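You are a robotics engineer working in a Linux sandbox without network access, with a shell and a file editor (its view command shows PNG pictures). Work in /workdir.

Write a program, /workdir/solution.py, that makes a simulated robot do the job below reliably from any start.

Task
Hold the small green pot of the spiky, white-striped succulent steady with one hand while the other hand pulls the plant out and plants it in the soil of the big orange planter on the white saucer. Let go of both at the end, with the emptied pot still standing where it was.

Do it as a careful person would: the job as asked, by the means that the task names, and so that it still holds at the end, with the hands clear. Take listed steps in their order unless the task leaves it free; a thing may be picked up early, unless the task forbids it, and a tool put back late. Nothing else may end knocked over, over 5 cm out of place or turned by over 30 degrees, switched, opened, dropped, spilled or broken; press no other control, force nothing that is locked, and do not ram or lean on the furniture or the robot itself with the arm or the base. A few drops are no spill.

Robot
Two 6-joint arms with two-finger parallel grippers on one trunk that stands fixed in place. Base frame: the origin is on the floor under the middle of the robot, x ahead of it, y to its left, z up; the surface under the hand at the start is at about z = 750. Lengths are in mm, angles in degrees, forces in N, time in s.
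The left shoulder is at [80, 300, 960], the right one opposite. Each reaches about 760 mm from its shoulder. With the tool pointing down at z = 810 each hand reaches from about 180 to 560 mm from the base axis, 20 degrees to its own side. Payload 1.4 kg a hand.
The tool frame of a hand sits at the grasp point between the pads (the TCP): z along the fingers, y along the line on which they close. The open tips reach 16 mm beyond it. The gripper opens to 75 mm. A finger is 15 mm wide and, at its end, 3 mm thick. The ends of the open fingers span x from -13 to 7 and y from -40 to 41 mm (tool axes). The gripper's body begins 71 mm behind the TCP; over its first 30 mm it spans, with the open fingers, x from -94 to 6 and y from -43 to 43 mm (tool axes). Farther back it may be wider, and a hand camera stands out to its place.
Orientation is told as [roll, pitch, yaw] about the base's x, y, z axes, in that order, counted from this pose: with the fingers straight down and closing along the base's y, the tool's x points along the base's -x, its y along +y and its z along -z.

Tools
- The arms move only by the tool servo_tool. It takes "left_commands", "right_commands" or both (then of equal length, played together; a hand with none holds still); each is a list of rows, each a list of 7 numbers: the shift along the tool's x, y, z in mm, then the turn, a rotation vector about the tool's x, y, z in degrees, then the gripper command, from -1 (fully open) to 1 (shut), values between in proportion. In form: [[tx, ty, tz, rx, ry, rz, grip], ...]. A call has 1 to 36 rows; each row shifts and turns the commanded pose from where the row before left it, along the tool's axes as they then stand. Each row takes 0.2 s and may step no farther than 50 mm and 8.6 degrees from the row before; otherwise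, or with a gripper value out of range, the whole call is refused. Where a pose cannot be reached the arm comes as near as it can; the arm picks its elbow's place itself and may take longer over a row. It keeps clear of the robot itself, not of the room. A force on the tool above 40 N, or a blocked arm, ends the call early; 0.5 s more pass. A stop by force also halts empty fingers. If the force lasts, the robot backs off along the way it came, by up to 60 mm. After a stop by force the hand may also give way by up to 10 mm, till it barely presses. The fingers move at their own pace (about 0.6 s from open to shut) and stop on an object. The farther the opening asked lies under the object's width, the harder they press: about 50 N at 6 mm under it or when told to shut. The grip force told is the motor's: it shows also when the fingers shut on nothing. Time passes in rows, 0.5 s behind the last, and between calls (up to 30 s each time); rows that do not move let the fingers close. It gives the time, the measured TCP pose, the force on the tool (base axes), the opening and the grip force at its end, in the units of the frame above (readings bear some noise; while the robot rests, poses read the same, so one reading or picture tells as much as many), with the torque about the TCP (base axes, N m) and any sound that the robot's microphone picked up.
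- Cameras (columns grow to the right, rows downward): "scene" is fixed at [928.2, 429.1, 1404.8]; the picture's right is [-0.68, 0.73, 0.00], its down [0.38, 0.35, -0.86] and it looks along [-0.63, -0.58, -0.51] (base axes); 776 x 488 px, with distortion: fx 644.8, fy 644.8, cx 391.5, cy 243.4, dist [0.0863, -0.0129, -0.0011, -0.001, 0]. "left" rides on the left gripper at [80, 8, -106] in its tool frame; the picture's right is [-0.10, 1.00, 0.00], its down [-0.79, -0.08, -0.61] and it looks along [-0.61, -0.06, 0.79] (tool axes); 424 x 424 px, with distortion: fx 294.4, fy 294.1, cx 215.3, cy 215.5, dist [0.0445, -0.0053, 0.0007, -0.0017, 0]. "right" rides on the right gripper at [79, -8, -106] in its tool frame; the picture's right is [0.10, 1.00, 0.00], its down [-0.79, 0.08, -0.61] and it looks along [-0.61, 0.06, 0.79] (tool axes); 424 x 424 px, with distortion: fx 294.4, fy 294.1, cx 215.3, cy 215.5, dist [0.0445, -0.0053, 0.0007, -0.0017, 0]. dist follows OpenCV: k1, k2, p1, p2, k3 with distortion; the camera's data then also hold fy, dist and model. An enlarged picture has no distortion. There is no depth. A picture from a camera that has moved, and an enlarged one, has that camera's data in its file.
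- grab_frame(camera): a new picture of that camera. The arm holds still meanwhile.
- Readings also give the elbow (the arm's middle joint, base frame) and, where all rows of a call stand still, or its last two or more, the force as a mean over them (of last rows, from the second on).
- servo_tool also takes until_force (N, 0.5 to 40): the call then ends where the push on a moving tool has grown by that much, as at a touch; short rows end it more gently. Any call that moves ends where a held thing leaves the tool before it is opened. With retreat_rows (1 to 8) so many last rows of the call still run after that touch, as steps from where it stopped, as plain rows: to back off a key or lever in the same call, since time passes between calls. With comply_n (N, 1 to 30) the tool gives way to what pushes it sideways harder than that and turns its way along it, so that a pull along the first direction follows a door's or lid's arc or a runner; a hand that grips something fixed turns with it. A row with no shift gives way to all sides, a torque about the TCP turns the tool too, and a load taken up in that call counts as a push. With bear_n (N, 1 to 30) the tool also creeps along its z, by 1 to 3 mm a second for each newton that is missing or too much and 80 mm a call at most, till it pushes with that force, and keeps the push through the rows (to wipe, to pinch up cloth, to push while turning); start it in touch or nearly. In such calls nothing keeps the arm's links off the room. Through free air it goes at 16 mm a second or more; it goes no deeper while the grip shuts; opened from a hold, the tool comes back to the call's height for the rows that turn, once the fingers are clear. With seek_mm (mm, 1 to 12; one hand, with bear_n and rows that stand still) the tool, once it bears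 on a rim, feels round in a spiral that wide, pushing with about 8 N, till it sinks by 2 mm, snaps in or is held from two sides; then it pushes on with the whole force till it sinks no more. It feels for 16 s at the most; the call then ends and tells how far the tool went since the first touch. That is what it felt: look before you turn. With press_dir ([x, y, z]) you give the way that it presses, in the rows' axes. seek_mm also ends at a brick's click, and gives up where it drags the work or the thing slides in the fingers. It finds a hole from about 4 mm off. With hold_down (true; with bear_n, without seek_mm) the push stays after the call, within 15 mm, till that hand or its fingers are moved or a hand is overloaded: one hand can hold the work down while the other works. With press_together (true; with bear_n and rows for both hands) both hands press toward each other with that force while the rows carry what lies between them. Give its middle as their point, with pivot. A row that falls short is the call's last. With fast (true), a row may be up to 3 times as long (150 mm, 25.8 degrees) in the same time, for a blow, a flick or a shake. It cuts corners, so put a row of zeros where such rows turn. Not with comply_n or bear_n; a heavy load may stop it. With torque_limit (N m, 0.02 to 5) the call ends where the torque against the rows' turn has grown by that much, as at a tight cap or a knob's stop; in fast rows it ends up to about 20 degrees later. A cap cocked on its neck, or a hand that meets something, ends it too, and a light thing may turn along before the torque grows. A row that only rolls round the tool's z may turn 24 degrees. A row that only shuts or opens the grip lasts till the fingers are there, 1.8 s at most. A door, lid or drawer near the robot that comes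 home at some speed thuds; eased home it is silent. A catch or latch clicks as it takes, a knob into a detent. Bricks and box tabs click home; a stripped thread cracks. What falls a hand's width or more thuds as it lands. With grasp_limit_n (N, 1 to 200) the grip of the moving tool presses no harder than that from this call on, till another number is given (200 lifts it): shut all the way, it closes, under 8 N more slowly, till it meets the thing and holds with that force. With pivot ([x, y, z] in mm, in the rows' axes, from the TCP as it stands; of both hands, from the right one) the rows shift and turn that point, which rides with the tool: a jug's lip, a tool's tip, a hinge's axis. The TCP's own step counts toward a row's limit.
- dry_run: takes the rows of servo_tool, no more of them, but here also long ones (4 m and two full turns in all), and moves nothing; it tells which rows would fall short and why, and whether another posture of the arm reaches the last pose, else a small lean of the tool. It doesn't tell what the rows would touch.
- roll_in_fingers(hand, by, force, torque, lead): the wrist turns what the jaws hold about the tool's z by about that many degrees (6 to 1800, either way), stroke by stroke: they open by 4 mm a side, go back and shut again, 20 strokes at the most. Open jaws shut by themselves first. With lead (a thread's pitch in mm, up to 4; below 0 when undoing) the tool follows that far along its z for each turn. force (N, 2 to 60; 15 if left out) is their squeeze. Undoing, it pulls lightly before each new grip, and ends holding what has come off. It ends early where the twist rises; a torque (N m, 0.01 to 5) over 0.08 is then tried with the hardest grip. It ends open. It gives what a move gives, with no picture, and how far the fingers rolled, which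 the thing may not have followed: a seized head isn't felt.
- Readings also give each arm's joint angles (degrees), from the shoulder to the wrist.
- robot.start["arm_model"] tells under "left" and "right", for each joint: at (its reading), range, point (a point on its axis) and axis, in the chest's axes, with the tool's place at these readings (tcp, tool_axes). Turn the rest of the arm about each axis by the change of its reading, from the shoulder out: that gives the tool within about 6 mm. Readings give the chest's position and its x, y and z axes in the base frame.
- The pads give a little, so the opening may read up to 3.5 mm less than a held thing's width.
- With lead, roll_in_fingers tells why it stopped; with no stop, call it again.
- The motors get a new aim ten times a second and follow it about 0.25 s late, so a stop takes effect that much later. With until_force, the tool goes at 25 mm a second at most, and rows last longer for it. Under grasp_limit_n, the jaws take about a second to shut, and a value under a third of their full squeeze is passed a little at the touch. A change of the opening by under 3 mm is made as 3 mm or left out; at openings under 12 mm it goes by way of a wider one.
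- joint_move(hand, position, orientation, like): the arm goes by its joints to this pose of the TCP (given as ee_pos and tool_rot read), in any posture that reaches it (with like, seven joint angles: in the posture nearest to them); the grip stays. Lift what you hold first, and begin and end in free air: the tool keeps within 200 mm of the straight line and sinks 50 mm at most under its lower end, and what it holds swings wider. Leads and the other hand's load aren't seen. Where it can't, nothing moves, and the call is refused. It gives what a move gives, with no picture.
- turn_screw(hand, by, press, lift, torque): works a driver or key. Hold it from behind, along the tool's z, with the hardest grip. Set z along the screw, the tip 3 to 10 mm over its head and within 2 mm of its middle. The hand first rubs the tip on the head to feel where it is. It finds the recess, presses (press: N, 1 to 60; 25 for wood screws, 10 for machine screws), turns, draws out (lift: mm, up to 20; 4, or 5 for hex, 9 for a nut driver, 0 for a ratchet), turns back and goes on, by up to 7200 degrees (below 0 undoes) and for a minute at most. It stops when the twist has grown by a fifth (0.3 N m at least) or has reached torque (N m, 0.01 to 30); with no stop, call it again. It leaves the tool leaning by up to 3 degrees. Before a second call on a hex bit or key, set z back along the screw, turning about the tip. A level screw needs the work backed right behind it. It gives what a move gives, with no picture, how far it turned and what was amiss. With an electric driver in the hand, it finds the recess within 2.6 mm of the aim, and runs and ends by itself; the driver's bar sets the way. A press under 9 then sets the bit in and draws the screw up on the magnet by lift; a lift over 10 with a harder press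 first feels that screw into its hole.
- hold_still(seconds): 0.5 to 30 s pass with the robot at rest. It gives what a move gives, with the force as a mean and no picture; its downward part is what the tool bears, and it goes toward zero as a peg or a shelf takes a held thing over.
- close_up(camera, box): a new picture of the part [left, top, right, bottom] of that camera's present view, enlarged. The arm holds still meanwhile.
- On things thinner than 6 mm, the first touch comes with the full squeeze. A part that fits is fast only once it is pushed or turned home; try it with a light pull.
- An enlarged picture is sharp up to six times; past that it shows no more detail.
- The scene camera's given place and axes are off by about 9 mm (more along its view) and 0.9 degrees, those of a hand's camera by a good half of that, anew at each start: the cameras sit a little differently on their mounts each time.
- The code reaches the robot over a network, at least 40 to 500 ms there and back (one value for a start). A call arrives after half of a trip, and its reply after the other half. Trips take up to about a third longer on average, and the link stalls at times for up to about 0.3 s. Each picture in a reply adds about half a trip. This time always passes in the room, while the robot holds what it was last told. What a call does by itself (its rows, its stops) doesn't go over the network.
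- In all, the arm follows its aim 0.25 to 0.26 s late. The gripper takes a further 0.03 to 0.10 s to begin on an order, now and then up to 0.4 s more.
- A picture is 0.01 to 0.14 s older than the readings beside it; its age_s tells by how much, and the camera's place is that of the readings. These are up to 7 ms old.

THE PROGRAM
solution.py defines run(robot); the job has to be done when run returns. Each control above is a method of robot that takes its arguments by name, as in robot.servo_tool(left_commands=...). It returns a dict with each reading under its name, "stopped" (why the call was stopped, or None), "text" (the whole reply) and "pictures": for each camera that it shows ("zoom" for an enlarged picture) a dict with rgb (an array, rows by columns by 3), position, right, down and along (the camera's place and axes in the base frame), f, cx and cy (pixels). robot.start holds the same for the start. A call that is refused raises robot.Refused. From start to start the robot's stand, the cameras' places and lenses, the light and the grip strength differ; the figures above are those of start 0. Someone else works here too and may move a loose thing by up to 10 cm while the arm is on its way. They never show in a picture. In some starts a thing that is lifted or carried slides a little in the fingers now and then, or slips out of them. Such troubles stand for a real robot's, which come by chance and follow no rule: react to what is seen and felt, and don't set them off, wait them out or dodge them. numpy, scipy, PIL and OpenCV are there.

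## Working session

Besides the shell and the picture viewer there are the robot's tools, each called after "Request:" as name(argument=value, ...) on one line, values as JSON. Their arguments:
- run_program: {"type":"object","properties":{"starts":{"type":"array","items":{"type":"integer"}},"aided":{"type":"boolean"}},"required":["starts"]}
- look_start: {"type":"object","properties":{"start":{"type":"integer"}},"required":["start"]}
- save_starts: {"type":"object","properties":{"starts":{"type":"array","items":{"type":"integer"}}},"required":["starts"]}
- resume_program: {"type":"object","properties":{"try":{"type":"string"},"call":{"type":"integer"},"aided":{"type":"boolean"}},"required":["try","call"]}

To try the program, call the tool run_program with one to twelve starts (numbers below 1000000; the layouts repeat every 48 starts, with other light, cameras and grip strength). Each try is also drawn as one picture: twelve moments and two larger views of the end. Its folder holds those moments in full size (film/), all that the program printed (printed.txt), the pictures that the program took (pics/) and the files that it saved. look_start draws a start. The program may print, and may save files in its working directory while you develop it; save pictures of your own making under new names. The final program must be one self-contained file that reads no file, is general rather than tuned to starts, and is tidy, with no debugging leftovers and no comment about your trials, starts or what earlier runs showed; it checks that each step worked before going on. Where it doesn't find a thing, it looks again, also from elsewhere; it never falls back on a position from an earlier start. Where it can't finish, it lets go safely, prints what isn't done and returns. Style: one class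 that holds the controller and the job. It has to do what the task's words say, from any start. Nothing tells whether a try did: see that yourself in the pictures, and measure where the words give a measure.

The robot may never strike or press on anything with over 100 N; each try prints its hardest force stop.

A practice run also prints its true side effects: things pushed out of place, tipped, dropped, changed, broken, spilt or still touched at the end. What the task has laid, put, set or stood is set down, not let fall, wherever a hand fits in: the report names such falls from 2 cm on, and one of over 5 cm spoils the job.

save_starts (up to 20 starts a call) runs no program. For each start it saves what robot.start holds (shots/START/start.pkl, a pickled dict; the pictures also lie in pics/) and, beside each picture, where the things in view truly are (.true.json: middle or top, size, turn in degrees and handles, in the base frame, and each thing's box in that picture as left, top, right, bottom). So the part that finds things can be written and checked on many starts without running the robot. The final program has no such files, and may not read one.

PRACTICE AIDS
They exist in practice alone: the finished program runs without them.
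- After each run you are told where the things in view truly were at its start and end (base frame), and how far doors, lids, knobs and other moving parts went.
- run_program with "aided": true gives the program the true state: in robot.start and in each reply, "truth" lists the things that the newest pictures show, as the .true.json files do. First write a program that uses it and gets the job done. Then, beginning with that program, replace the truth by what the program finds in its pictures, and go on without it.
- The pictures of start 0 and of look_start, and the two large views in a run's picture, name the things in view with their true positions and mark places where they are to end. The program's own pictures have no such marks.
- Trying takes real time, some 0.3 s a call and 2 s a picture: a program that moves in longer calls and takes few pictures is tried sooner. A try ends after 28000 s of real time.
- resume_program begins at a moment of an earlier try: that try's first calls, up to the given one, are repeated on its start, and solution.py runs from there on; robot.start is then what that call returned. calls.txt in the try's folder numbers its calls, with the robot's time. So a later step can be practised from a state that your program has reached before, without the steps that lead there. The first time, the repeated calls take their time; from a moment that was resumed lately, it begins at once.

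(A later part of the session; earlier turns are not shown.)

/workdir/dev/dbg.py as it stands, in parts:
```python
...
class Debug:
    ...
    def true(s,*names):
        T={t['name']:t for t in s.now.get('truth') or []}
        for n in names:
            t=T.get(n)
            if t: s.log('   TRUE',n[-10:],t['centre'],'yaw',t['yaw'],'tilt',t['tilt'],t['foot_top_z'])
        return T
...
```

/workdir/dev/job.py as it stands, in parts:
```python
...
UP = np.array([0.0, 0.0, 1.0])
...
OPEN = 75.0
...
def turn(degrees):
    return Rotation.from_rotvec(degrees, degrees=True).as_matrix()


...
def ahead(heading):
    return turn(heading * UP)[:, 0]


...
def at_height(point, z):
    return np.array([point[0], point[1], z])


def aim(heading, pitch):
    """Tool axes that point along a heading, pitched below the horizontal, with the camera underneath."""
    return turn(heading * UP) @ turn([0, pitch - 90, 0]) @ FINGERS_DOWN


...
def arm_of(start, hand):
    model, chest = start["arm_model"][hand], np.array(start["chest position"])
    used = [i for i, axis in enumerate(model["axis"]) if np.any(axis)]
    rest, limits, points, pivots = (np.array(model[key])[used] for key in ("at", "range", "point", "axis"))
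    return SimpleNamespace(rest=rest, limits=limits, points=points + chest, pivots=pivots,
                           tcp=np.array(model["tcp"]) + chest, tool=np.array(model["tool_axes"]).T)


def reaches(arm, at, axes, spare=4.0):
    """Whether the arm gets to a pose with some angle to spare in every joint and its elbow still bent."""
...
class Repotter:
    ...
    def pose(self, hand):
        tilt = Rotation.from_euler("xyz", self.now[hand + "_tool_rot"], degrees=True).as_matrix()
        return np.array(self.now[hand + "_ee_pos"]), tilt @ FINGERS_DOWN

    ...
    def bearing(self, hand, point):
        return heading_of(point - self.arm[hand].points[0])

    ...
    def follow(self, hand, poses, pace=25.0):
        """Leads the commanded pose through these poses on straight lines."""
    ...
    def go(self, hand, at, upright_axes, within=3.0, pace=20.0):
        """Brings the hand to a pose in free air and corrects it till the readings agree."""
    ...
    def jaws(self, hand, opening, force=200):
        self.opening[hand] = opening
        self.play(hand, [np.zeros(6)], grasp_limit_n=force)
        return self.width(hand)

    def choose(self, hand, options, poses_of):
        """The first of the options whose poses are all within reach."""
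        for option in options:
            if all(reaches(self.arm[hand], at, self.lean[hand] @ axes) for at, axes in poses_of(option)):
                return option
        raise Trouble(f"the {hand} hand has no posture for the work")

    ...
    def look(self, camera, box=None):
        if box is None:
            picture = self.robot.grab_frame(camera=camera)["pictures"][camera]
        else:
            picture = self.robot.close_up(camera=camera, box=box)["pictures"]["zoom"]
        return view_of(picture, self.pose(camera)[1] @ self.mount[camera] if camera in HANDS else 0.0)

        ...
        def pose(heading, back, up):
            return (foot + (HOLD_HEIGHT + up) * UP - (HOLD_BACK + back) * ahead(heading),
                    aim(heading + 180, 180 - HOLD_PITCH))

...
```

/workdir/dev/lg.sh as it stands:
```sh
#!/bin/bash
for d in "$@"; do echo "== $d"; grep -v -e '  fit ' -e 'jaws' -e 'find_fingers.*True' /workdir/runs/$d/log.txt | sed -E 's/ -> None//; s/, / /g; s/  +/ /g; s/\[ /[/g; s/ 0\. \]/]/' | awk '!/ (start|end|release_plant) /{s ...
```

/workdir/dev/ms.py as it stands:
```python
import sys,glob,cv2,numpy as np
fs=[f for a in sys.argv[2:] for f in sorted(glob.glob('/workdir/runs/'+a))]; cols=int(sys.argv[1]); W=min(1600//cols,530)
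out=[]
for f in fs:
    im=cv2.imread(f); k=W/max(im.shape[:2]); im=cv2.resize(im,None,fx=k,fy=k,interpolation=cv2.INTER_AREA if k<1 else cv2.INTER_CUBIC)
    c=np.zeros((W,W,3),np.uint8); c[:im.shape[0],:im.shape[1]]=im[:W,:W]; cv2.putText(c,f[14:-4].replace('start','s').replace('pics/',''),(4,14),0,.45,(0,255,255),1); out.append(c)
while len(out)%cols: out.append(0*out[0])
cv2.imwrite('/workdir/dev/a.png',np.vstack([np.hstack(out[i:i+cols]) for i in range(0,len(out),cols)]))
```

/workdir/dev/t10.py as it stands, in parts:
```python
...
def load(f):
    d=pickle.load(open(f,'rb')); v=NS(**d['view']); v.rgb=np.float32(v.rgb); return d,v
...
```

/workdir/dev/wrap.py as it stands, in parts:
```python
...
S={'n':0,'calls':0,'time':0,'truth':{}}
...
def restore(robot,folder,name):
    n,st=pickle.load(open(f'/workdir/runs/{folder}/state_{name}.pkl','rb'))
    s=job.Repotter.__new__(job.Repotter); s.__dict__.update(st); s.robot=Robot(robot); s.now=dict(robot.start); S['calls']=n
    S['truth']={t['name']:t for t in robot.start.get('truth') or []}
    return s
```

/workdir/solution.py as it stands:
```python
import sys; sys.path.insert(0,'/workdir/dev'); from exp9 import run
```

View /workdir/dev/a.png

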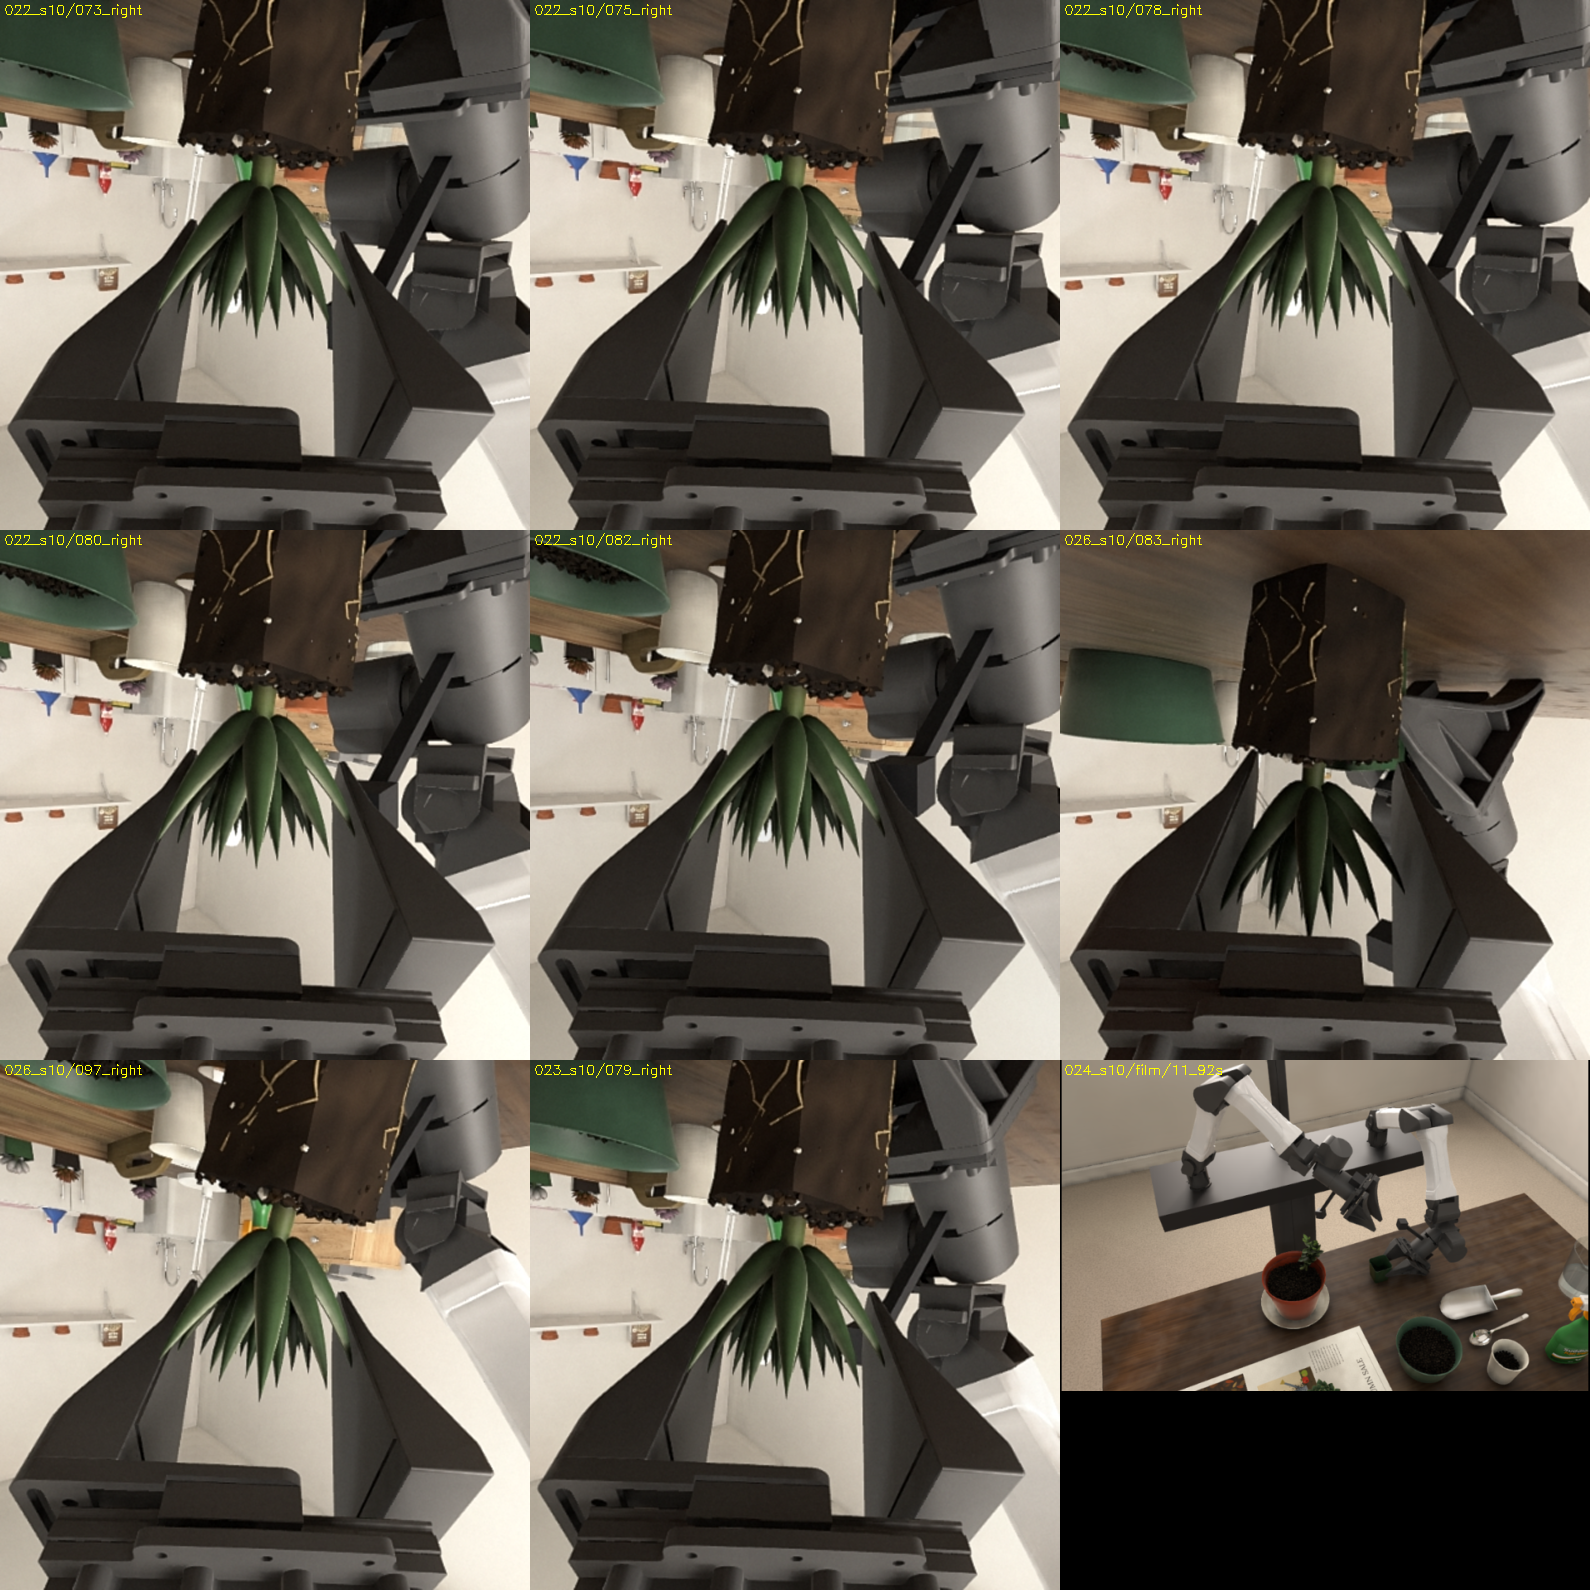

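```bash
cd /workdir; cp dev/job.py solution.py; cp dev/job.py dev/job_v2.py
```

```text
(no output)
```

Request:
run_program(starts=[13,14,15,16])

```text
start 13: the program ran to its end; ended at 162 s after 92 calls; force stops 0; side effects: none; picture: runs/027_start13/film.png
truly, at the start (base frame, mm): zebra haworthia nursery pot middle [610.0, 150.0, 779.0], turned -90.0 degrees; zebra haworthia middle [610.0, 148.0, 806.0], turned -90.0 degrees; terracotta-coloured planter middle [615.0, -99.0, 815.0], turned -90.0 degrees; jade crassula middle [572.0, -51.0, 841.0], turned -90.0 degrees; white saucer middle [610.0, -100.0, 761.0], turned -90.0 degrees; metal scoop middle [795.0, 350.0, 771.0], turned 82.0 degrees
truly, at the end (base frame, mm): zebra haworthia nursery pot middle [612.0, 149.0, 779.0], turned -89.0 degrees; zebra haworthia middle [631.0, -115.0, 856.0], turned -76.0 degrees; jade crassula middle [568.0, -50.0, 841.0], turned -87.0 degrees; terracotta-coloured planter middle [613.0, -97.0, 815.0], turned -89.0 degrees; white saucer middle [611.0, -100.0, 761.0], turned -90.0 degrees; metal scoop middle [795.0, 350.0, 771.0], turned 82.0 degrees
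truly, parts that move: plant mister trigger turns from 0 (shut) to 20 (open) degrees: -0 at the start, -0 to -0 on the way, -0 at the end

start 14: the program ran to its end; ended at 98 s after 72 calls; force stops 0; side effects: pot spare is still touched; haworthia is still touched; picture: runs/027_start14/film.png
truly, at the start (base frame, mm): zebra haworthia nursery pot middle [510.0, 150.0, 779.0], turned -90.0 degrees; zebra haworthia middle [510.0, 148.0, 806.0], turned -90.0 degrees; terracotta-coloured planter middle [515.0, -99.0, 815.0], turned -90.0 degrees; white saucer middle [510.0, -100.0, 761.0], turned -90.0 degrees; jade crassula middle [472.0, -51.0, 841.0], turned -90.0 degrees; metal scoop middle [695.0, 350.0, 771.0], turned 82.0 degrees; spoon middle [772.0, 350.0, 759.0], turned -84.0 degrees; potting mix tub middle [775.0, 135.0, 785.0], turned -90.0 degrees
truly, at the end (base frame, mm): zebra haworthia nursery pot middle [510.0, 146.0, 779.0], turned -88.0 degrees; zebra haworthia middle [538.0, -111.0, 869.0], turned -69.0 degrees; jade crassula middle [472.0, -51.0, 841.0], turned -90.0 degrees; terracotta-coloured planter middle [515.0, -99.0, 815.0], turned -90.0 degrees; white saucer middle [510.0, -100.0, 761.0], turned -90.0 degrees; metal scoop middle [695.0, 350.0, 771.0], turned 82.0 degrees; potting mix tub middle [775.0, 135.0, 785.0], turned -90.0 degrees; spoon middle [772.0, 350.0, 759.0], turned -84.0 degrees; gravel cup middle [865.0, 280.0, 793.0], turned -90.0 degrees
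truly, parts that move: plant mister trigger turns from 0 (shut) to 20 (open) degrees: -0 at the start, -0 to -0 on the way, -0 at the end
Not done: the right hand doesn't see the orange planter

start 15: the program ran to its end; ended at 151 s after 92 calls; force stops 0; side effects: none; picture: runs/027_start15/film.png
truly, at the start (base frame, mm): zebra haworthia nursery pot middle [610.0, 100.0, 779.0], turned -90.0 degrees; zebra haworthia middle [610.0, 98.0, 806.0], turned -90.0 degrees; jade crassula middle [572.0, -101.0, 841.0], turned -90.0 degrees; terracotta-coloured planter middle [615.0, -149.0, 815.0], turned -90.0 degrees; white saucer middle [610.0, -150.0, 761.0], turned -90.0 degrees; metal scoop middle [795.0, 300.0, 771.0], turned 82.0 degrees
truly, at the end (base frame, mm): zebra haworthia nursery pot middle [614.0, 101.0, 779.0], turned -89.0 degrees; zebra haworthia middle [634.0, -161.0, 850.0], turned -64.0 degrees; jade crassula middle [572.0, -100.0, 841.0], turned -93.0 degrees; terracotta-coloured planter middle [614.0, -149.0, 815.0], turned -90.0 degrees; white saucer middle [610.0, -150.0, 761.0], turned -90.0 degrees; metal scoop middle [795.0, 300.0, 771.0], turned 82.0 degrees
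truly, parts that move: plant mister trigger turns from 0 (shut) to 20 (open) degrees: -0 at the start, -0 to -0 on the way, -0 at the end

start 16: the program ran to its end; ended at 167 s after 96 calls; force stops 0; side effects: none; picture: runs/027_start16/film.png
truly, at the start (base frame, mm): zebra haworthia nursery pot middle [510.0, 100.0, 779.0], turned -90.0 degrees; zebra haworthia middle [510.0, 98.0, 806.0], turned -90.0 degrees; terracotta-coloured planter middle [515.0, -149.0, 815.0], turned -90.0 degrees; jade crassula middle [472.0, -101.0, 841.0], turned -90.0 degrees; white saucer middle [510.0, -150.0, 761.0], turned -90.0 degrees; metal scoop middle [695.0, 300.0, 771.0], turned 82.0 degrees; dusty empty nursery pot middle [734.0, -408.0, 773.0], turned -82.0 degrees; spoon middle [772.0, 300.0, 759.0], turned -84.0 degrees; green echeveria middle [805.0, -181.0, 801.0], turned -89.0 degrees; green echeveria nursery pot middle [809.0, -179.0, 779.0], turned -89.0 degrees; watering jug middle [735.0, 585.0, 822.0], turned 110.0 degrees
truly, at the end (base frame, mm): zebra haworthia nursery pot middle [512.0, 96.0, 779.0], turned -90.0 degrees; zebra haworthia middle [525.0, -169.0, 858.0], turned -94.0 degrees; jade crassula middle [470.0, -100.0, 841.0], turned -88.0 degrees; terracotta-coloured planter middle [515.0, -147.0, 815.0], turned -88.0 degrees; metal scoop middle [695.0, 300.0, 771.0], turned 82.0 degrees; white saucer middle [511.0, -151.0, 761.0], turned -90.0 degrees; spoon middle [772.0, 300.0, 759.0], turned -84.0 degrees; watering jug middle [735.0, 585.0, 822.0], turned 110.0 degrees; potting mix tub middle [775.0, 85.0, 785.0], turned -90.0 degrees; plant mister trigger middle [865.0, 361.0, 930.0], turned to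 -0.0 degrees (shut 0.0, open 20.0)
truly, parts that move: plant mister trigger turns from 0 (shut) to 20 (open) degrees: -0 at the start, -0 to -0 on the way, -0 at the end
Trying again: the right hand doesn't see the orange planter.
```

View /workdir/runs/027_start16/film.png

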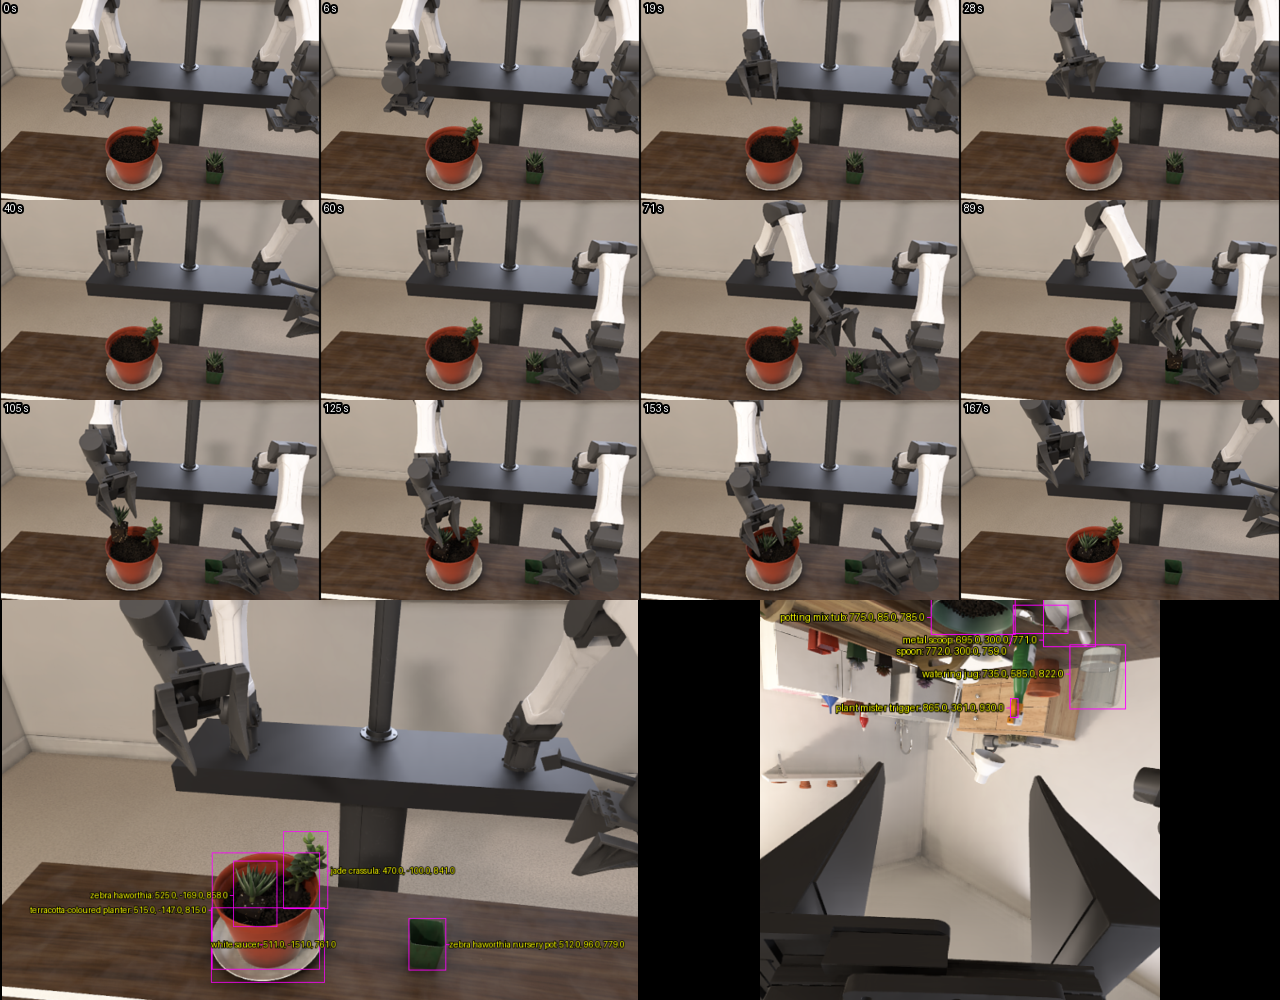

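```bash
cd /workdir/dev; cat geo.py | head -70; cat > t14.py <<'E'
import pickle,numpy as np,job
from job import *
from multiprocessing import Pool
s=pickle.load(open('/workdir/shots/0/start.pkl','rb')); arm=arm_of(s,'right')
def lying(h,tilt=84): return turn(h*UP)@turn([0,tilt,0])
def f(a):
    x,y,h=a; P=lying(h); at=np.array([x,y,780.]); out=[]
    for L in (40,30,20,10,0,-15):
        for r in (0,15,-15,30,-30):
            R=P@aim(r,L)
            if reaches(arm,at,R,2) and reaches(arm,at+60*UP,R,2): return f'{L:3d}'
    return '  .'
print(lying(0)[:,2],(lying(0)@aim(0,25)))
with Pool(8) as p:
    for x,y in [(380,-100),(380,0),(380,100),(450,-50),(450,50),(450,130),(520,0),(520,100),(580,50),(640,0)]:
        print(x,y,' '.join(p.map(f,[(x,y,h) for h in range(-180,180,15)])))
print('       ',' '.join(f'{h:3d}'[-3:] for h in range(-180,180,15)))
E
nproc; time python3 t14.py
```

```text
from dbg import *
from scipy.spatial import cKDTree
def cloud(V,h=3.):
    V=np.array(V,float); H=ConvexHull(V); out=[]
    for s in H.simplices:
        a,b,c=V[s]; n=int(max(np.linalg.norm(a-b),np.linalg.norm(a-c),np.linalg.norm(b-c))/h)+1
        i,j=np.mgrid[:n+1,:n+1]; m=i+j<=n
        out.append(a+np.outer(i[m]/n,b-a)+np.outer(j[m]/n,c-a))
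    P=np.vstack(out); _,k=np.unique(np.round(P/h*1.2),axis=0,return_index=True); return P[k]
def box(x,y,z): return [(a,b,c) for a in x for b in y for c in z]
def finger():
    prof=[(7,16,3),(-5,16,3),(7,-12,7),(-30,-12,7),(7,-56,24),(-50,-35,16),(-60,-56,24),(7,-72,24),(-60,-72,24)]
    a=cloud([(x,y,z) for x,z,t in prof for y in (0,t)])
    b=cloud([(x,y,z) for x,z in ((-50,-36),(-70,-50),(-94,-56),(-94,-72),(-50,-72)) for y in (0,24)])
    c=cloud(box((-94,7),(-45,0),(-66,-74)))
    return np.vstack([a,b,c])
F=finger()
t=np.linspace(0,2*np.pi,16,endpoint=False)
BODY=np.vstack([cloud(box((-94,7),(-44,44),(-72,-92))),cloud(box((-94,-70),(-16,16),(-90,-113))),cloud([(-44+30*np.cos(a),30*np.sin(a),z) for a in t for z in (-90,-195)],4)])
def camera(sg): return np.vstack([cloud(box((-14,80),(sg*8-4,sg*8+4),(-117,-125))),cloud([(87+a,sg*8+y,-120+b) for a,b in((15,0),(-15,0),(0,15),(0,-15)) for y in (-11,11)])])
def hand(h,op): return np.vstack([F+[0,op/2,0],F*[1,-1,1]-[0,op/2,0],BODY,camera(1 if h=='left' else -1)])
PLANT=np.vstack([cloud([(r*np.cos(a),r*np.sin(a),z) for a in t for r,z in ((5,60),(24,75),(33,92),(28,108))]),cloud(np.vstack([rounded_square(23.5,5,51),rounded_square(19.5,5,3)]))])
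if __name__=='__main__':
    Lh=hand('left',49)
    def test(hl,pl,flip,lz,lb,hr,pr=25,rz=76,rb=-8,op=75):
        R=aim(hl,pl)@turn([0,0,180*flip]); L=Lh@R.T+lz*UP-lb*ahead(hl); T=cKDTree(L)
        Rr=aim(hr,pr); g=rz*UP-rb*ahead(hr)
        d1=min(T.query(hand('right',op)@Rr.T+g-b*ahead(hr))[0].min() for b in (0,15,30))
        d2=min(T.query(hand('right',55)@Rr.T+g+u*UP)[0].min() for u in (0,20,40,60,80))
        d3=min(T.query(PLANT[PLANT[:,2]+u>60]+u*UP)[0].min() for u in (0,20,40,60,80))
        return f'open {d1:.0f} lift {d2:.0f} plant {d3:.0f} table {L[:,2].min():.0f}'
    for hr in (39,55,70):
      for a in [(-90,32,0,42,12),(-90,28,0,44,25),(-90,32,0,36,28),(-100,32,0,36,28),(-90,38,1,42,12),(-90,38,1,42,22),(-90,45,1,34,15),(-80,38,1,42,15)]:
        print(hr,a,test(*a,hr))
2
[0.9945219  0.         0.10452846] [[-0.94551858  0.         -0.32556815]
 [ 0.          1.          0.        ]
 [ 0.32556815  0.         -0.94551858]]
380 -100   .   .   .   .   .   .  40  40  40  40  40  40  30  20  20  20  30  40  40  40  40  40  40  40
380 0   .   .   .   .   .   .  40  40  40  40  40  40  30  20  10  10  10  20  30  40  40  40  40  40
380 100  40   .   .   .   .   .   .  40  40  40  40  30  20  10   0 -15 -15   0  10  20  30  40  40  40
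450 -50   .   .   .   .   .   .  40  40  40  40  40  30  20  10   0  10  20  20  40  40  40  40  40  40
450 50   .   .   .   .   .   .  40  40  40  40  30  20  10   0 -15 -15   0   0  10  30  40  40  40  40
450 130   .   .   .   .   .   .   .  40  40  40  20  10   0 -15 -15   . -15 -15   0   0  20  40  40  40
520 0   .   .   .   .   .   .  40  40  40  30  20  10   0 -15 -15 -15   0   0  10  30  40  40  40   .
520 100   .   .   .   .   .   .   .  40  40  20   0 -15 -15 -15   .   .   . -15 -15   0  10  30  40  40
580 50   .   .   .   .   .   .  40  40  20   0 -15 -15 -15   .   .   .   . -15 -15   0  10  40  40   .
640 0   .   .   .   .   .   .  40  10 -15 -15   .   .   .   .   .   .   .   . -15 -15   .  30  40   .
        180 165 150 135 120 105 -90 -75 -60 -45 -30 -15   0  15  30  45  60  75  90 105 120 135 150 165
real	1m51.599s
user	3m35.541s
sys	0m0.536s
```

```bash
cd /workdir/runs; for r in 020_start12 018_start8; do echo == $r; awk '/#(7[0-9]|8[0-9]|9[0-9])\]/' $r/moves.txt | sed -E 's/ q \[[^]]*\]//; s/\| pot [^|]*//; s/\| jade.*//; s/  +/ /g' | cut -c1-200; done; grep -n -i "soil\|grain\|mix" -r ../shots/0/pics/*.true.json | head -c 600
```

```text
== 020_start12
[96 #71] r 24 p [ 535. -189.8 910. ] c-p [-0. -0.5 -4.9] rot [0.2 0.9 0.3] F [-7.5 2.2 1.5] w 56.8 | plant [534, -204, 873] y-67 t2 z818 
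[102 #73] r 24 p [ 535.8 -194. 900.9] c-p [-1.4 -1.2 -7.8] rot [-0.2 1.3 0. ] F [-5.1 1.3 2.2] w 56.8 | plant [535, -208, 864] y-67 t3 z809 
[108 #74] r 24 p [ 535.8 -195.2 892. ] c-p [ -2.5 -1.7 -10.9] rot [-0.3 1.8 -0.3] F [-7. 3.1 2.9] w 56.8 | plant [536, -209, 855] y-67 t3 z800 
[114 #75] r 24 p [ 536.2 -195.3 883.2] c-p [ -4.1 -2.4 -14.1] rot [-0.7 2.3 -0.5] F [-6.8 3.6 2.6] w 56.8 | plant [537, -209, 846] y-67 t4 z790 
[119 #76] r 24 p [ 535.3 -196.2 880. ] c-p [ -4.6 -2.2 -15.4] rot [-0.8 2.6 -0.7] F [-5.1 2.8 1.4] w 56.8 | plant [536, -209, 843] y-67 t4 z787 
[125 #77] r 24 p [ 535.3 -196.8 878.7] c-p [ -5.4 -1.6 -15.4] rot [-0.5 2.4 -0.5] F [-6.2 2.8 2.7] w 56.8 | plant [536, -209, 843] y-67 t5 z786 
[130 #78] r 24 p [ 534.5 -197. 877.9] c-p [ -5.4 -1. -14.6] rot [-0.5 2.5 -0.2] F [-2.3 1. 1.5] w 56.8 | plant [536, -209, 842] y-68 t6 z784 
[132 #79] r 4 p [ 535.5 -196.7 880.5] c-p [-1. -0.3 -2.6] rot [-0.3 0.2 -0.2] F [2.2 0.1 0.9] w 56.8 | plant [537, -209, 844] y-67 t6 z786 
[133 #80] r 1 p [ 536.4 -198.1 880.6] c-p [-1.9 1.1 -2.7] rot [-0.1 0.3 0.1] F [-0.4 0.1 -0.3] w 74.8 | plant [534, -208, 852] y-67 t6 z795 
[134 #81] r 6 p [ 534.4 -199.9 898. ] c-p [2. 1.8 7.6] rot [ 0.1 -1.3 0.1] F [-1.4 0.5 -2.6] w 74.8 | plant [534, -208, 852] y-67 t6 z795 
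[135 #82] r 1 p [ 535.6 -198.3 906.2] c-p [0.8 1.2 5.1] rot [ 0.2 -0.9 -0. ] F [ 2.7 0.4 -3.6] w 74.8 | plant [534, -208, 852] y-67 t6 z795 
[138 #83] r 12 p [ 496.6 -280.7 1043.1] c-p [-1.5 2.6 6.9] rot [ 0.2 -1.1 0.4] F [-1.4 3. -3.2] w 74.8 | plant [534, -208, 852] y-67 t6 z794 
[140 #84] l 4 p [505.8 58.6 785.5] c-p [-0.9 -0.8 -1.1] rot [ 0.1 0.1 -0.2] F [-1.3 0.1 0.7] w 45.5 | plant [534, -208, 852] y-67 t6 z795 
[141 #85] l 1 p [505.5 57.9 785.5] c-p [-0.6 -0.1 -1.1] rot [ 0.2 -0. -0.1] F [0.9 0.3 0. ] w 75.1 | plant [534, -208, 852] y-67 t6 z795 
[147 #86] l 25 p [428.5 297.6 924.4] c-p [1.5 2.4 5.6] rot [ 0.3 -1.1 -0.2] F [ 0.2 -0.6 -2.4] w 75.1 | plant [533, -208, 853] y-66 t6 z796 
== 018_start8
[100 #70] r 1 p [ 529.6 -104.1 994. ] c-p [3.3 2.8 2.3] rot [ 0.2 -0.7 0. ] F [-5.2 -2.1 -1.9] w 55.8 | plant [530, -122, 956] y-74 t3 z902 
[102 #71] r 6 p [ 529.5 -105.4 948.3] c-p [ 0.3 1.8 -3.9] rot [-0. 0.2 0.3] F [-0.5 -1.1 1.8] w 55.8 | plant [529, -122, 911] y-74 t3 z856 
[103 #72] r 1 p [ 529. -104.3 943.7] c-p [ 1. 2. -2.2] rot [ 0.1 -0.1 0.3] F [-0.6 -1.6 0.2] w 55.8 | plant [529, -122, 906] y-74 t3 z851 
[110 #74] r 24 p [ 528.4 -101.8 929.2] c-p [ 2.2 -0. 0.3] rot [0.1 0. 0.7] F [-5.6 -0.3 -0.1] w 55.8 | plant [528, -117, 892] y-74 t3 z837 
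[116 #76] r 24 p [ 531.5 -103.4 920.7] c-p [ 0.2 0.2 -3.2] rot [-0.2 0.7 0.4] F [-6.4 0.2 -0.3] w 55.8 | plant [531, -118, 883] y-73 t3 z828 
[122 #78] r 24 p [ 531.9 -103.5 910.4] c-p [-1.5 0.2 -4.9] rot [-0.2 1.3 0.5] F [-7.3 0. 2.2] w 55.8 | plant [532, -119, 873] y-73 t3 z818 
[128 #80] r 24 p [ 531. -103.2 900.5] c-p [-2.1 -0.2 -7. ] rot [-0.6 2. 0.3] F [-7.4 -0.2 2.2] w 55.4 | plant [531, -118, 863] y-73 t4 z808 
[135 #82] r 24 p [ 531.3 -103.7 891. ] c-p [-3.3 -0.1 -9.5] rot [-0.6 2.4 0.2] F [-5.2 0. 1.8] w 55.4 | plant [532, -119, 854] y-73 t3 z799 
[141 #84] r 24 p [ 530.7 -104.3 884.8] c-p [ -3.9 0.6 -11.1] rot [-0.8 2.6 0.2] F [-5.9 -0.5 3.9] w 55.8 | plant [531, -119, 848] y-73 t4 z792 
[143 #86] r 3 p [ 531.8 -103.8 886.9] c-p [-1.1 -0.5 -2.1] rot [-0.2 0.7 -0.1] F [1.1 1. 0.7] w 55.8 | plant [532, -118, 849] y-73 t4 z793 
[144 #87] r 1 p [ 531.8 -103.7 886.9] c-p [-1.1 -0.6 -2.1] rot [-0.3 0.8 -0.1] F [ 1. 0.5 -0.2] w 74.9 | plant [532, -119, 857] y-74 t5 z801 
[146 #88] r 6 p [ 528.8 -105.2 899.8] c-p [ 3. 1.5 12.1] rot [ 0.3 -0.9 0. ] F [-0.2 0.6 -2.7] w 74.9 | plant [532, -119, 857] y-74 t5 z801 
[147 #89] r 1 p [ 530.7 -104.4 908.6] c-p [ 3.3 1.8 12.4] rot [ 0.4 -0.9 -0. ] F [ 0.8 0.1 -1.9] w 74.9 | plant [532, -119, 857] y-74 t5 z801 
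[148 #90] r 1 p [ 531.8 -104.2 911.1] c-p [ 3.1 2.2 12.4] rot [ 0.4 -0.9 -0. ] F [ 2.9 0.5 -3.7] w 74.9 | plant [532, -119, 857] y-74 t5 z801 
[152 #91] r 12 p [ 484.2 -182.8 1039.2] c-p [ 1.4 1.9 10.8] rot [-0.1 -0.6 0.5] F [-0.2 1.9 -3. ] w 74.9 | plant [532, -119, 857] y-74 t5 z801 
[153 #92] l 2 p [518.3 166.1 789.8] c-p [ 0.2 -0.3 -0.4] rot [ 0. -0.1 0.1] F [-1.4 -0.8 -0.7] w 46.4 | plant [532, -119, 857] y-74 t5 z801 
[154 #93] l 1 p [518.3 166. 789.7] c-p [ 0.2 -0.2 -0.3] rot [-0. 0. -0.] F [-1.1 0.7 0.2] w 74.9 | plant [532, -119, 857] y-74 t6 z800 
[158 #94] l 15 p [520.6 251.8 911. ] c-p [0.1 4. 8.4] rot [ 0.8 -1.2 -0.1] F [-0.8 -0.8 -1.7] w 74.9 | plant [532, -119, 857] y-74 t6 z800 
[160 #95] l 7 p [430.5 300.2 927.1] c-p [-0.5 -0.2 2.9] rot [ 0.4 -0.6 -0.2] F [6.4 2.6 0.4] w 74.9 | plant [532, -119, 857] y-74 t6 z800 
```

```bash
cd /workdir; sed -n 66,82p runs/018_start8/calls.txt | cut -c1-110; ls runs/018_start8/*.pkl | grep state; cat > dev/exp10.py <<'E'
import wrap as W,job,numpy as np
from job import *
def run(robot):
    s=W.restore(robot,'018_start8','plant')
    at,axes=s.command['right']; h=s.bed.heading; f,l=ahead(h),ahead(h+90)
    z0=s.pose('right')[0][2]
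    try:
        for k in range(4):
            z=s.pose('right')[0][2]; c=at_height(at,z0-11)
            s.follow('right',[(c+9*(np.cos(a)*f+np.sin(a)*l),axes) for a in np.arange(1,17)*np.pi/4]+[(c,axes)],12)
        s.follow('right',[s.pose('right')],5)
        s.jaws('right',OPEN); s.jaws('right',OPEN)
    except Trouble as t: print(t)
E
echo "import sys; sys.path.insert(0,'/workdir/dev'); from exp10 import run" > solution.py
```

```text
66 93.4 s servo_tool
67 95.5 s servo_tool
68 95.8 s grab_frame
69 99.2 s servo_tool
70 100.3 s servo_tool
71 102.3 s servo_tool
72 103.4 s servo_tool
73 103.7 s grab_frame
74 109.7 s servo_tool
75 110.0 s grab_frame
76 115.9 s servo_tool
77 116.3 s grab_frame
78 122.2 s servo_tool
79 122.5 s grab_frame
80 128.5 s servo_tool
81 128.8 s grab_frame
82 134.8 s servo_tool
runs/018_start8/state_carry.pkl
runs/018_start8/state_check_planter.pkl
runs/018_start8/state_grip_plant.pkl
runs/018_start8/state_hold_pot.pkl
runs/018_start8/state_plant.pkl
runs/018_start8/state_pull_out.pkl
runs/018_start8/state_release_plant.pkl
runs/018_start8/state_release_pot.pkl
runs/018_start8/state_survey_planter.pkl
```

Request:
resume_program(try="018_start8", call=84, aided=true)

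```text
start 8: the program ran to its end; ended at 163 s after 7 calls; force stops 0; side effects: pot spare is still touched; picture: runs/028_start8/film.png
truly, at the start (base frame, mm): zebra haworthia nursery pot middle [510.0, 150.0, 779.0], turned -90.0 degrees; zebra haworthia middle [510.0, 148.0, 806.0], turned -90.0 degrees; terracotta-coloured planter middle [515.0, -99.0, 815.0], turned -90.0 degrees; white saucer middle [510.0, -100.0, 761.0], turned -90.0 degrees; jade crassula middle [472.0, -51.0, 841.0], turned -90.0 degrees; metal scoop middle [695.0, 350.0, 771.0], turned 82.0 degrees; dusty empty nursery pot middle [734.0, -358.0, 773.0], turned -82.0 degrees; spoon middle [772.0, 350.0, 759.0], turned -84.0 degrees; empty nursery pot middle [766.0, -445.0, 779.0], turned -63.0 degrees; potting mix tub middle [775.0, 135.0, 785.0], turned -90.0 degrees
truly, at the end (base frame, mm): zebra haworthia nursery pot middle [514.0, 147.0, 779.0], turned -91.0 degrees; zebra haworthia middle [532.0, -119.0, 854.0], turned -73.0 degrees; terracotta-coloured planter middle [515.0, -99.0, 815.0], turned -90.0 degrees; jade crassula middle [472.0, -51.0, 841.0], turned -91.0 degrees; white saucer middle [510.0, -100.0, 761.0], turned -90.0 degrees; metal scoop middle [695.0, 350.0, 771.0], turned 82.0 degrees; potting mix tub middle [775.0, 135.0, 785.0], turned -90.0 degrees; green echeveria middle [805.0, -131.0, 801.0], turned -89.0 degrees; green echeveria nursery pot middle [809.0, -129.0, 779.0], turned -89.0 degrees; spoon middle [772.0, 350.0, 759.0], turned -84.0 degrees; dusty empty nursery pot middle [734.0, -358.0, 773.0], turned -82.0 degrees; blue echeveria middle [871.0, -132.0, 800.0], turned -92.0 degrees; blue echeveria nursery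 pot middle [876.0, -130.0, 779.0], turned -92.0 degrees; gravel cup middle [865.0, 280.0, 793.0], turned -90.0 degrees; string-of-tears succulent middle [918.0, -143.0, 802.0], turned -93.0 degrees; string-of-tears succulent nursery pot middle [942.0, -133.0, 779.0], turned -93.0 degrees
truly, parts that move: plant mister trigger turns from 0 (shut) to 20 (open) degrees: -0 at the start, -0 to -0 on the way, -0 at the end
```

```bash
cd /workdir; cat > dev/mv.sh <<'E'
#!/bin/bash
sed -E 's/ q \[[^]]*\]//; s/\| pot [^|]*//; s/\| jade.*//; s/  +/ /g' /workdir/runs/$1/moves.txt | tail -n ${2:-20} | cut -c1-200
E
chmod +x dev/mv.sh; dev/mv.sh 028_start8
```

```text
[146 #86] r 17 p [ 531. -102.9 880. ] c-p [-4.2 -0.8 -6.2] rot [-0.9 1.5 -0. ] F [4.7 0.5 1. ] w 55.4 | plant [533, -118, 844] y-74 t6 z786 
[150 #87] r 17 p [ 532.2 -103.1 879.2] c-p [-5.4 -0.6 -5.4] rot [-0.9 1.2 -0.2] F [4.4 0.9 1.2] w 55.4 | plant [534, -118, 843] y-74 t6 z785 
[155 #88] r 17 p [ 532. -102.9 878.9] c-p [-5.2 -0.8 -5.1] rot [-0.8 1.3 -0.1] F [ 4.3 -0.4 1. ] w 55.4 | plant [534, -118, 843] y-74 t7 z785 
[160 #89] r 17 p [ 531.3 -103.2 878.9] c-p [-4.5 -0.5 -5.1] rot [-0.9 1.2 -0.1] F [4.1 0.1 1.4] w 55.4 | plant [534, -118, 843] y-74 t7 z785 
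[161 #90] r 2 p [ 531.9 -103.9 879.8] c-p [-0.6 0.7 -0.9] rot [-0.3 0.5 -0.1] F [ 1. -0.4 1. ] w 55.4 | plant [534, -117, 844] y-74 t8 z785 
[162 #91] r 1 p [ 532.2 -104.2 879.8] c-p [-0.9 1. -0.9] rot [-0.2 0.6 -0.1] F [0. 0.7 0.7] w 74.9 | plant [532, -119, 854] y-73 t7 z796 
[163 #92] r 1 p [ 532.2 -104.2 879.7] c-p [-0.9 1. -0.8] rot [-0.2 0.6 -0.1] F [0.1 0.1 1.4] w 74.9 | plant [532, -119, 854] y-73 t7 z796 
```

```bash
cd /workdir; python3 - <<'E'
import cv2,numpy as np,json
out=[]
for s in range(60):
    im=cv2.imread(f'shots/{s}/pics/000_scene.png')
    t=[t for t in json.load(open(f'shots/{s}/pics/000_scene.true.json'))['things'] if t['name']=='zebra haworthia'][0]['box']
    cx,cy=(t[0]+t[2])//2,(t[1]+t[3])//2
    c=cv2.getRectSubPix(im,(130,130),(float(cx),float(cy))); cv2.putText(c,str(s),(3,14),0,.5,(0,255,255),1); out.append(c)
cv2.imwrite('dev/a.png',np.vstack([np.hstack(out[i:i+10]) for i in range(0,60,10)]))
E
```

```text
(no output)
```

View /workdir/dev/a.png

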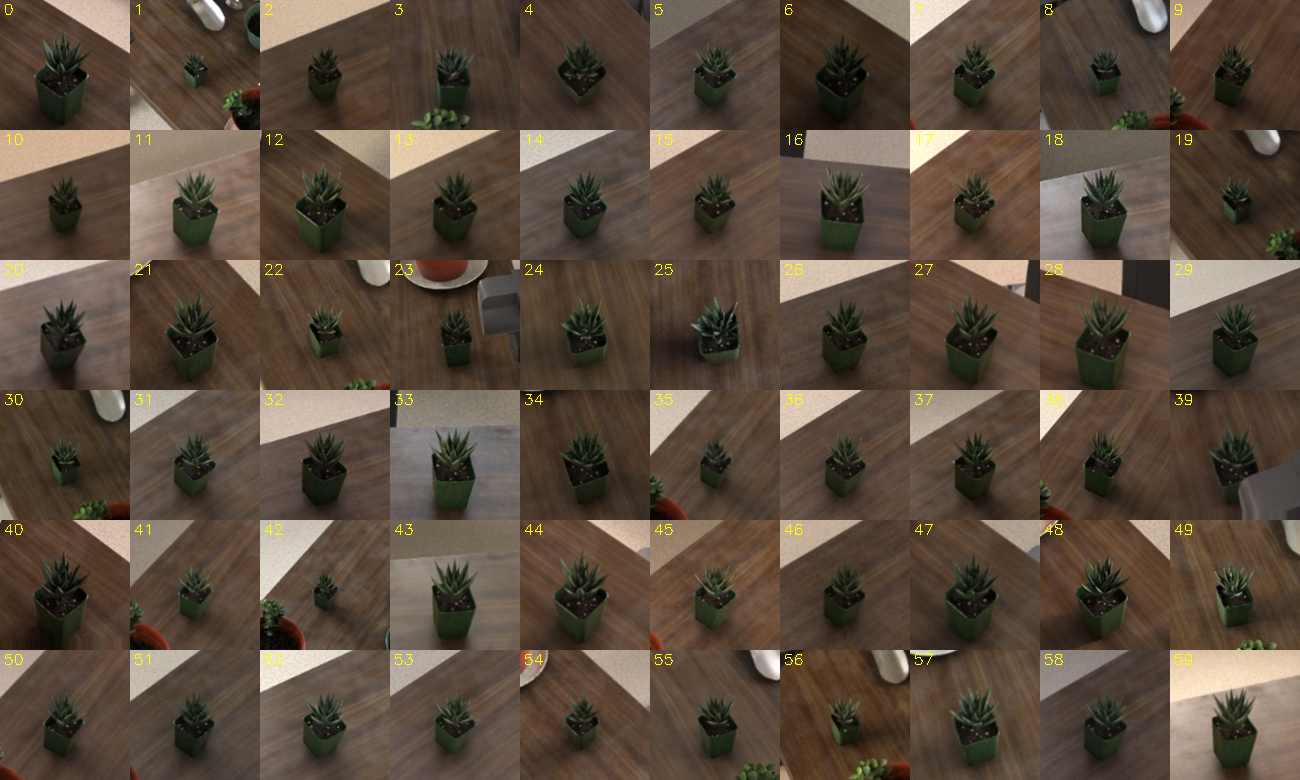

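```bash
cd /workdir; grep -n "pull_out" runs/0{18_start6,18_start8,20_start1,20_start10,20_start12}/log.txt | cut -c1-150; cat > dev/exp11.py <<'E'
import wrap as W,job,numpy as np,pickle,os
from job import *
FOLDER=open('/workdir/dev/folder.txt').read().strip()
def run(robot):
    s=W.restore(robot,FOLDER,'pull_out')
    at,axes=s.command['right']; pot=s.pot.foot
    try:
        s.follow('right',[(at+np.array([-15,-45,40.]),axes),(at+np.array([-35,-75,55.]),axes)],12)
    except Trouble as t: print(str(t)[:100])
    s.jaws('right',OPEN)
    at=s.pose('right')[0]; s.follow('right',[(at_height(at,1000),aim(40,45))])
    out=[]
    for dx,dy,z in ((-170,-130,980),(-150,-90,930),(-170,-30,930),(-110,-110,930)):
        p=np.array([pot[0]+dx,pot[1]+dy,z]); h=s.bearing('right',p)
        pitch=s.choose('right',range(100,44,-5),lambda q:[(p,aim(h,q))])
        s.go('right',p,aim(h,pitch),8)
        v=s.look('right'); out.append(dict(view=vars(v),tcp=s.pose('right'),lean=s.lean['right'],truth=dict(W.S['truth']),pot=pot,planter=s.bed.foot)); print(pitch)
    v=s.look('scene'); print(W.S['truth'][W.PLN])
    pickle.dump(out,open('lying.pkl','wb'))
E
echo "import sys; sys.path.insert(0,'/workdir/dev'); from exp11 import run" > solution.py; echo 020_start10 > dev/folder.txt
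```

```text
runs/018_start6/log.txt:33:[69 #64] pull_out -> None 45.20 57.30 pot [510, 48, 779] y-89 t0 z750 | plant [507, 41, 874] y-89 t1 z820 | jade [472, -151
runs/018_start8/log.txt:33:[85 #64] pull_out -> None 46.40 55.80 pot [514, 147, 781] y-91 t1 z751 | plant [514, 140, 874] y-92 t1 z819 | jade [472, -5
runs/020_start1/log.txt:57:[83 #72] pull_out -> None 48.30 56.80 19 88.24 7.09 pot [613, 149, 782] y-87 t0 z753 | plant [613, 143, 869] y-88 t3 z814 |
runs/020_start10/log.txt:57:[83 #57] pull_out -> None 46.00 55.90 25 88.97 4.93 pot [512, 95, 779] y-91 t0 z750 | plant [514, 92, 872] y-91 t3 z817 | 
runs/020_start12/log.txt:57:[68 #60] pull_out -> None 45.50 56.80 25 89.12 4.89 pot [510, 46, 779] y-89 t0 z750 | plant [508, 40, 872] y-90 t2 z817 | 
```

Request:
resume_program(try="020_start10", call=57, aided=true)

```text
start 10: the program ran to its end; ended at 100 s after 12 calls; force stops 0; side effects: pot spare is still touched; haworthia was dropped, not set down; picture: runs/029_start10/film.png
truly, at the start (base frame, mm): zebra haworthia nursery pot middle [510.0, 100.0, 779.0], turned -90.0 degrees; zebra haworthia middle [510.0, 98.0, 806.0], turned -90.0 degrees; terracotta-coloured planter middle [515.0, -149.0, 815.0], turned -90.0 degrees; jade crassula middle [472.0, -101.0, 841.0], turned -90.0 degrees; white saucer middle [510.0, -150.0, 761.0], turned -90.0 degrees; metal scoop middle [695.0, 300.0, 771.0], turned 82.0 degrees; spoon middle [772.0, 300.0, 759.0], turned -84.0 degrees; green echeveria middle [805.0, -181.0, 801.0], turned -89.0 degrees; green echeveria nursery pot middle [809.0, -179.0, 779.0], turned -89.0 degrees; watering jug middle [735.0, 585.0, 822.0], turned 110.0 degrees
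truly, at the end (base frame, mm): zebra haworthia nursery pot middle [512.0, 95.0, 779.0], turned -91.0 degrees; zebra haworthia middle [601.0, -22.0, 774.0], turned 19.0 degrees; jade crassula middle [472.0, -101.0, 841.0], turned -90.0 degrees; terracotta-coloured planter middle [514.0, -150.0, 815.0], turned -90.0 degrees; white saucer middle [510.0, -150.0, 761.0], turned -90.0 degrees; metal scoop middle [695.0, 300.0, 771.0], turned 82.0 degrees; potting mix tub middle [775.0, 85.0, 785.0], turned -90.0 degrees; spoon middle [772.0, 300.0, 759.0], turned -84.0 degrees; gravel cup middle [865.0, 230.0, 793.0], turned -90.0 degrees; green echeveria middle [805.0, -181.0, 801.0], turned -89.0 degrees
truly, parts that move: plant mister trigger turns from 0 (shut) to 20 (open) degrees: -0 at the start, -0 to -0 on the way, -0 at the end
the right hand stopped in row 8 (right hand): the held thing left the tool; the commanded pose is no
85
85
80
80
{'name': 'zebra haworthia', 'centre': [601.0, -22.0, 774.0], 'size': [63.0, 61.0, 106.0], 'yaw': 19.0, 'tilt': 82, 'foot_top_z': [737.0, 812.0]}
```

```bash
cd /workdir; dev/mv.sh 029_start10 3; head -c 700 runs/029_start10/log.txt; python3 dev/ms.py 3 '029_start10/pics/*.png' '029_start10/film/11*.png'
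```

```text
[94 #63] r 4 p [366.3 5.2 933.2] c-p [ 0.5 3.8 -3.2] rot [0.2 0.1 0.3] F [-8.6 -8.5 -3.2] w 75.0 | plant [601, -22, 774] y19 t82 z737 
[97 #65] r 4 p [347. 67. 933.3] c-p [-0.2 2. -3.3] rot [-0.1 0.1 0.1] F [-3.4 -4.4 -0.9] w 75.0 | plant [601, -22, 774] y19 t82 z737 
[99 #67] r 6 p [405.1 -10.2 924.7] c-p [ 1.7 -0.8 5.3] rot [ 0.4 -0.7 0. ] F [1.7 2.5 0.8] w 75.0 | plant [601, -22, 774] y19 t82 z737 
[86 #58] STOPPED time: 86.3
left_ee_pos: [518.2, 115.4, 786.4]
left_tool_rot: [7.4, 49.0, 97.5]
left_force: [0.8, 0.5, -0.6]
left_ft_torque: [-0.02, 0.02, 0.0]
left_gripper_width: 46.0
left_grip_force: 11.9
left_joint angles: [3.7, 62.3, 0.0, 77.3, 38.7, 40.6, 98.7]
left_elbow: [313.0, 284.0, 1083.0]
right_ee_pos: [503.0, 50.7, 958.2]
right_tool_rot: [9.8, -64.1, 31.2]
right_force: [-0.1, 0.3, -2.1]
right_ft_torque: [0.05, -0.07, -0.08]
right_gripper_width: 21.6
right_grip_force: 0.0
right_joint angles: [36.8, 25.7, 0.0, 100.5, -10.7, 85.2, 2.4]
right_elbow: [168.0, -219.1, 1198.0]
right joints allow a turn about the tool's z of: [110.0, -120.0]
chest position: [0.0, 0.1, 960.0]
chest axes: 
```

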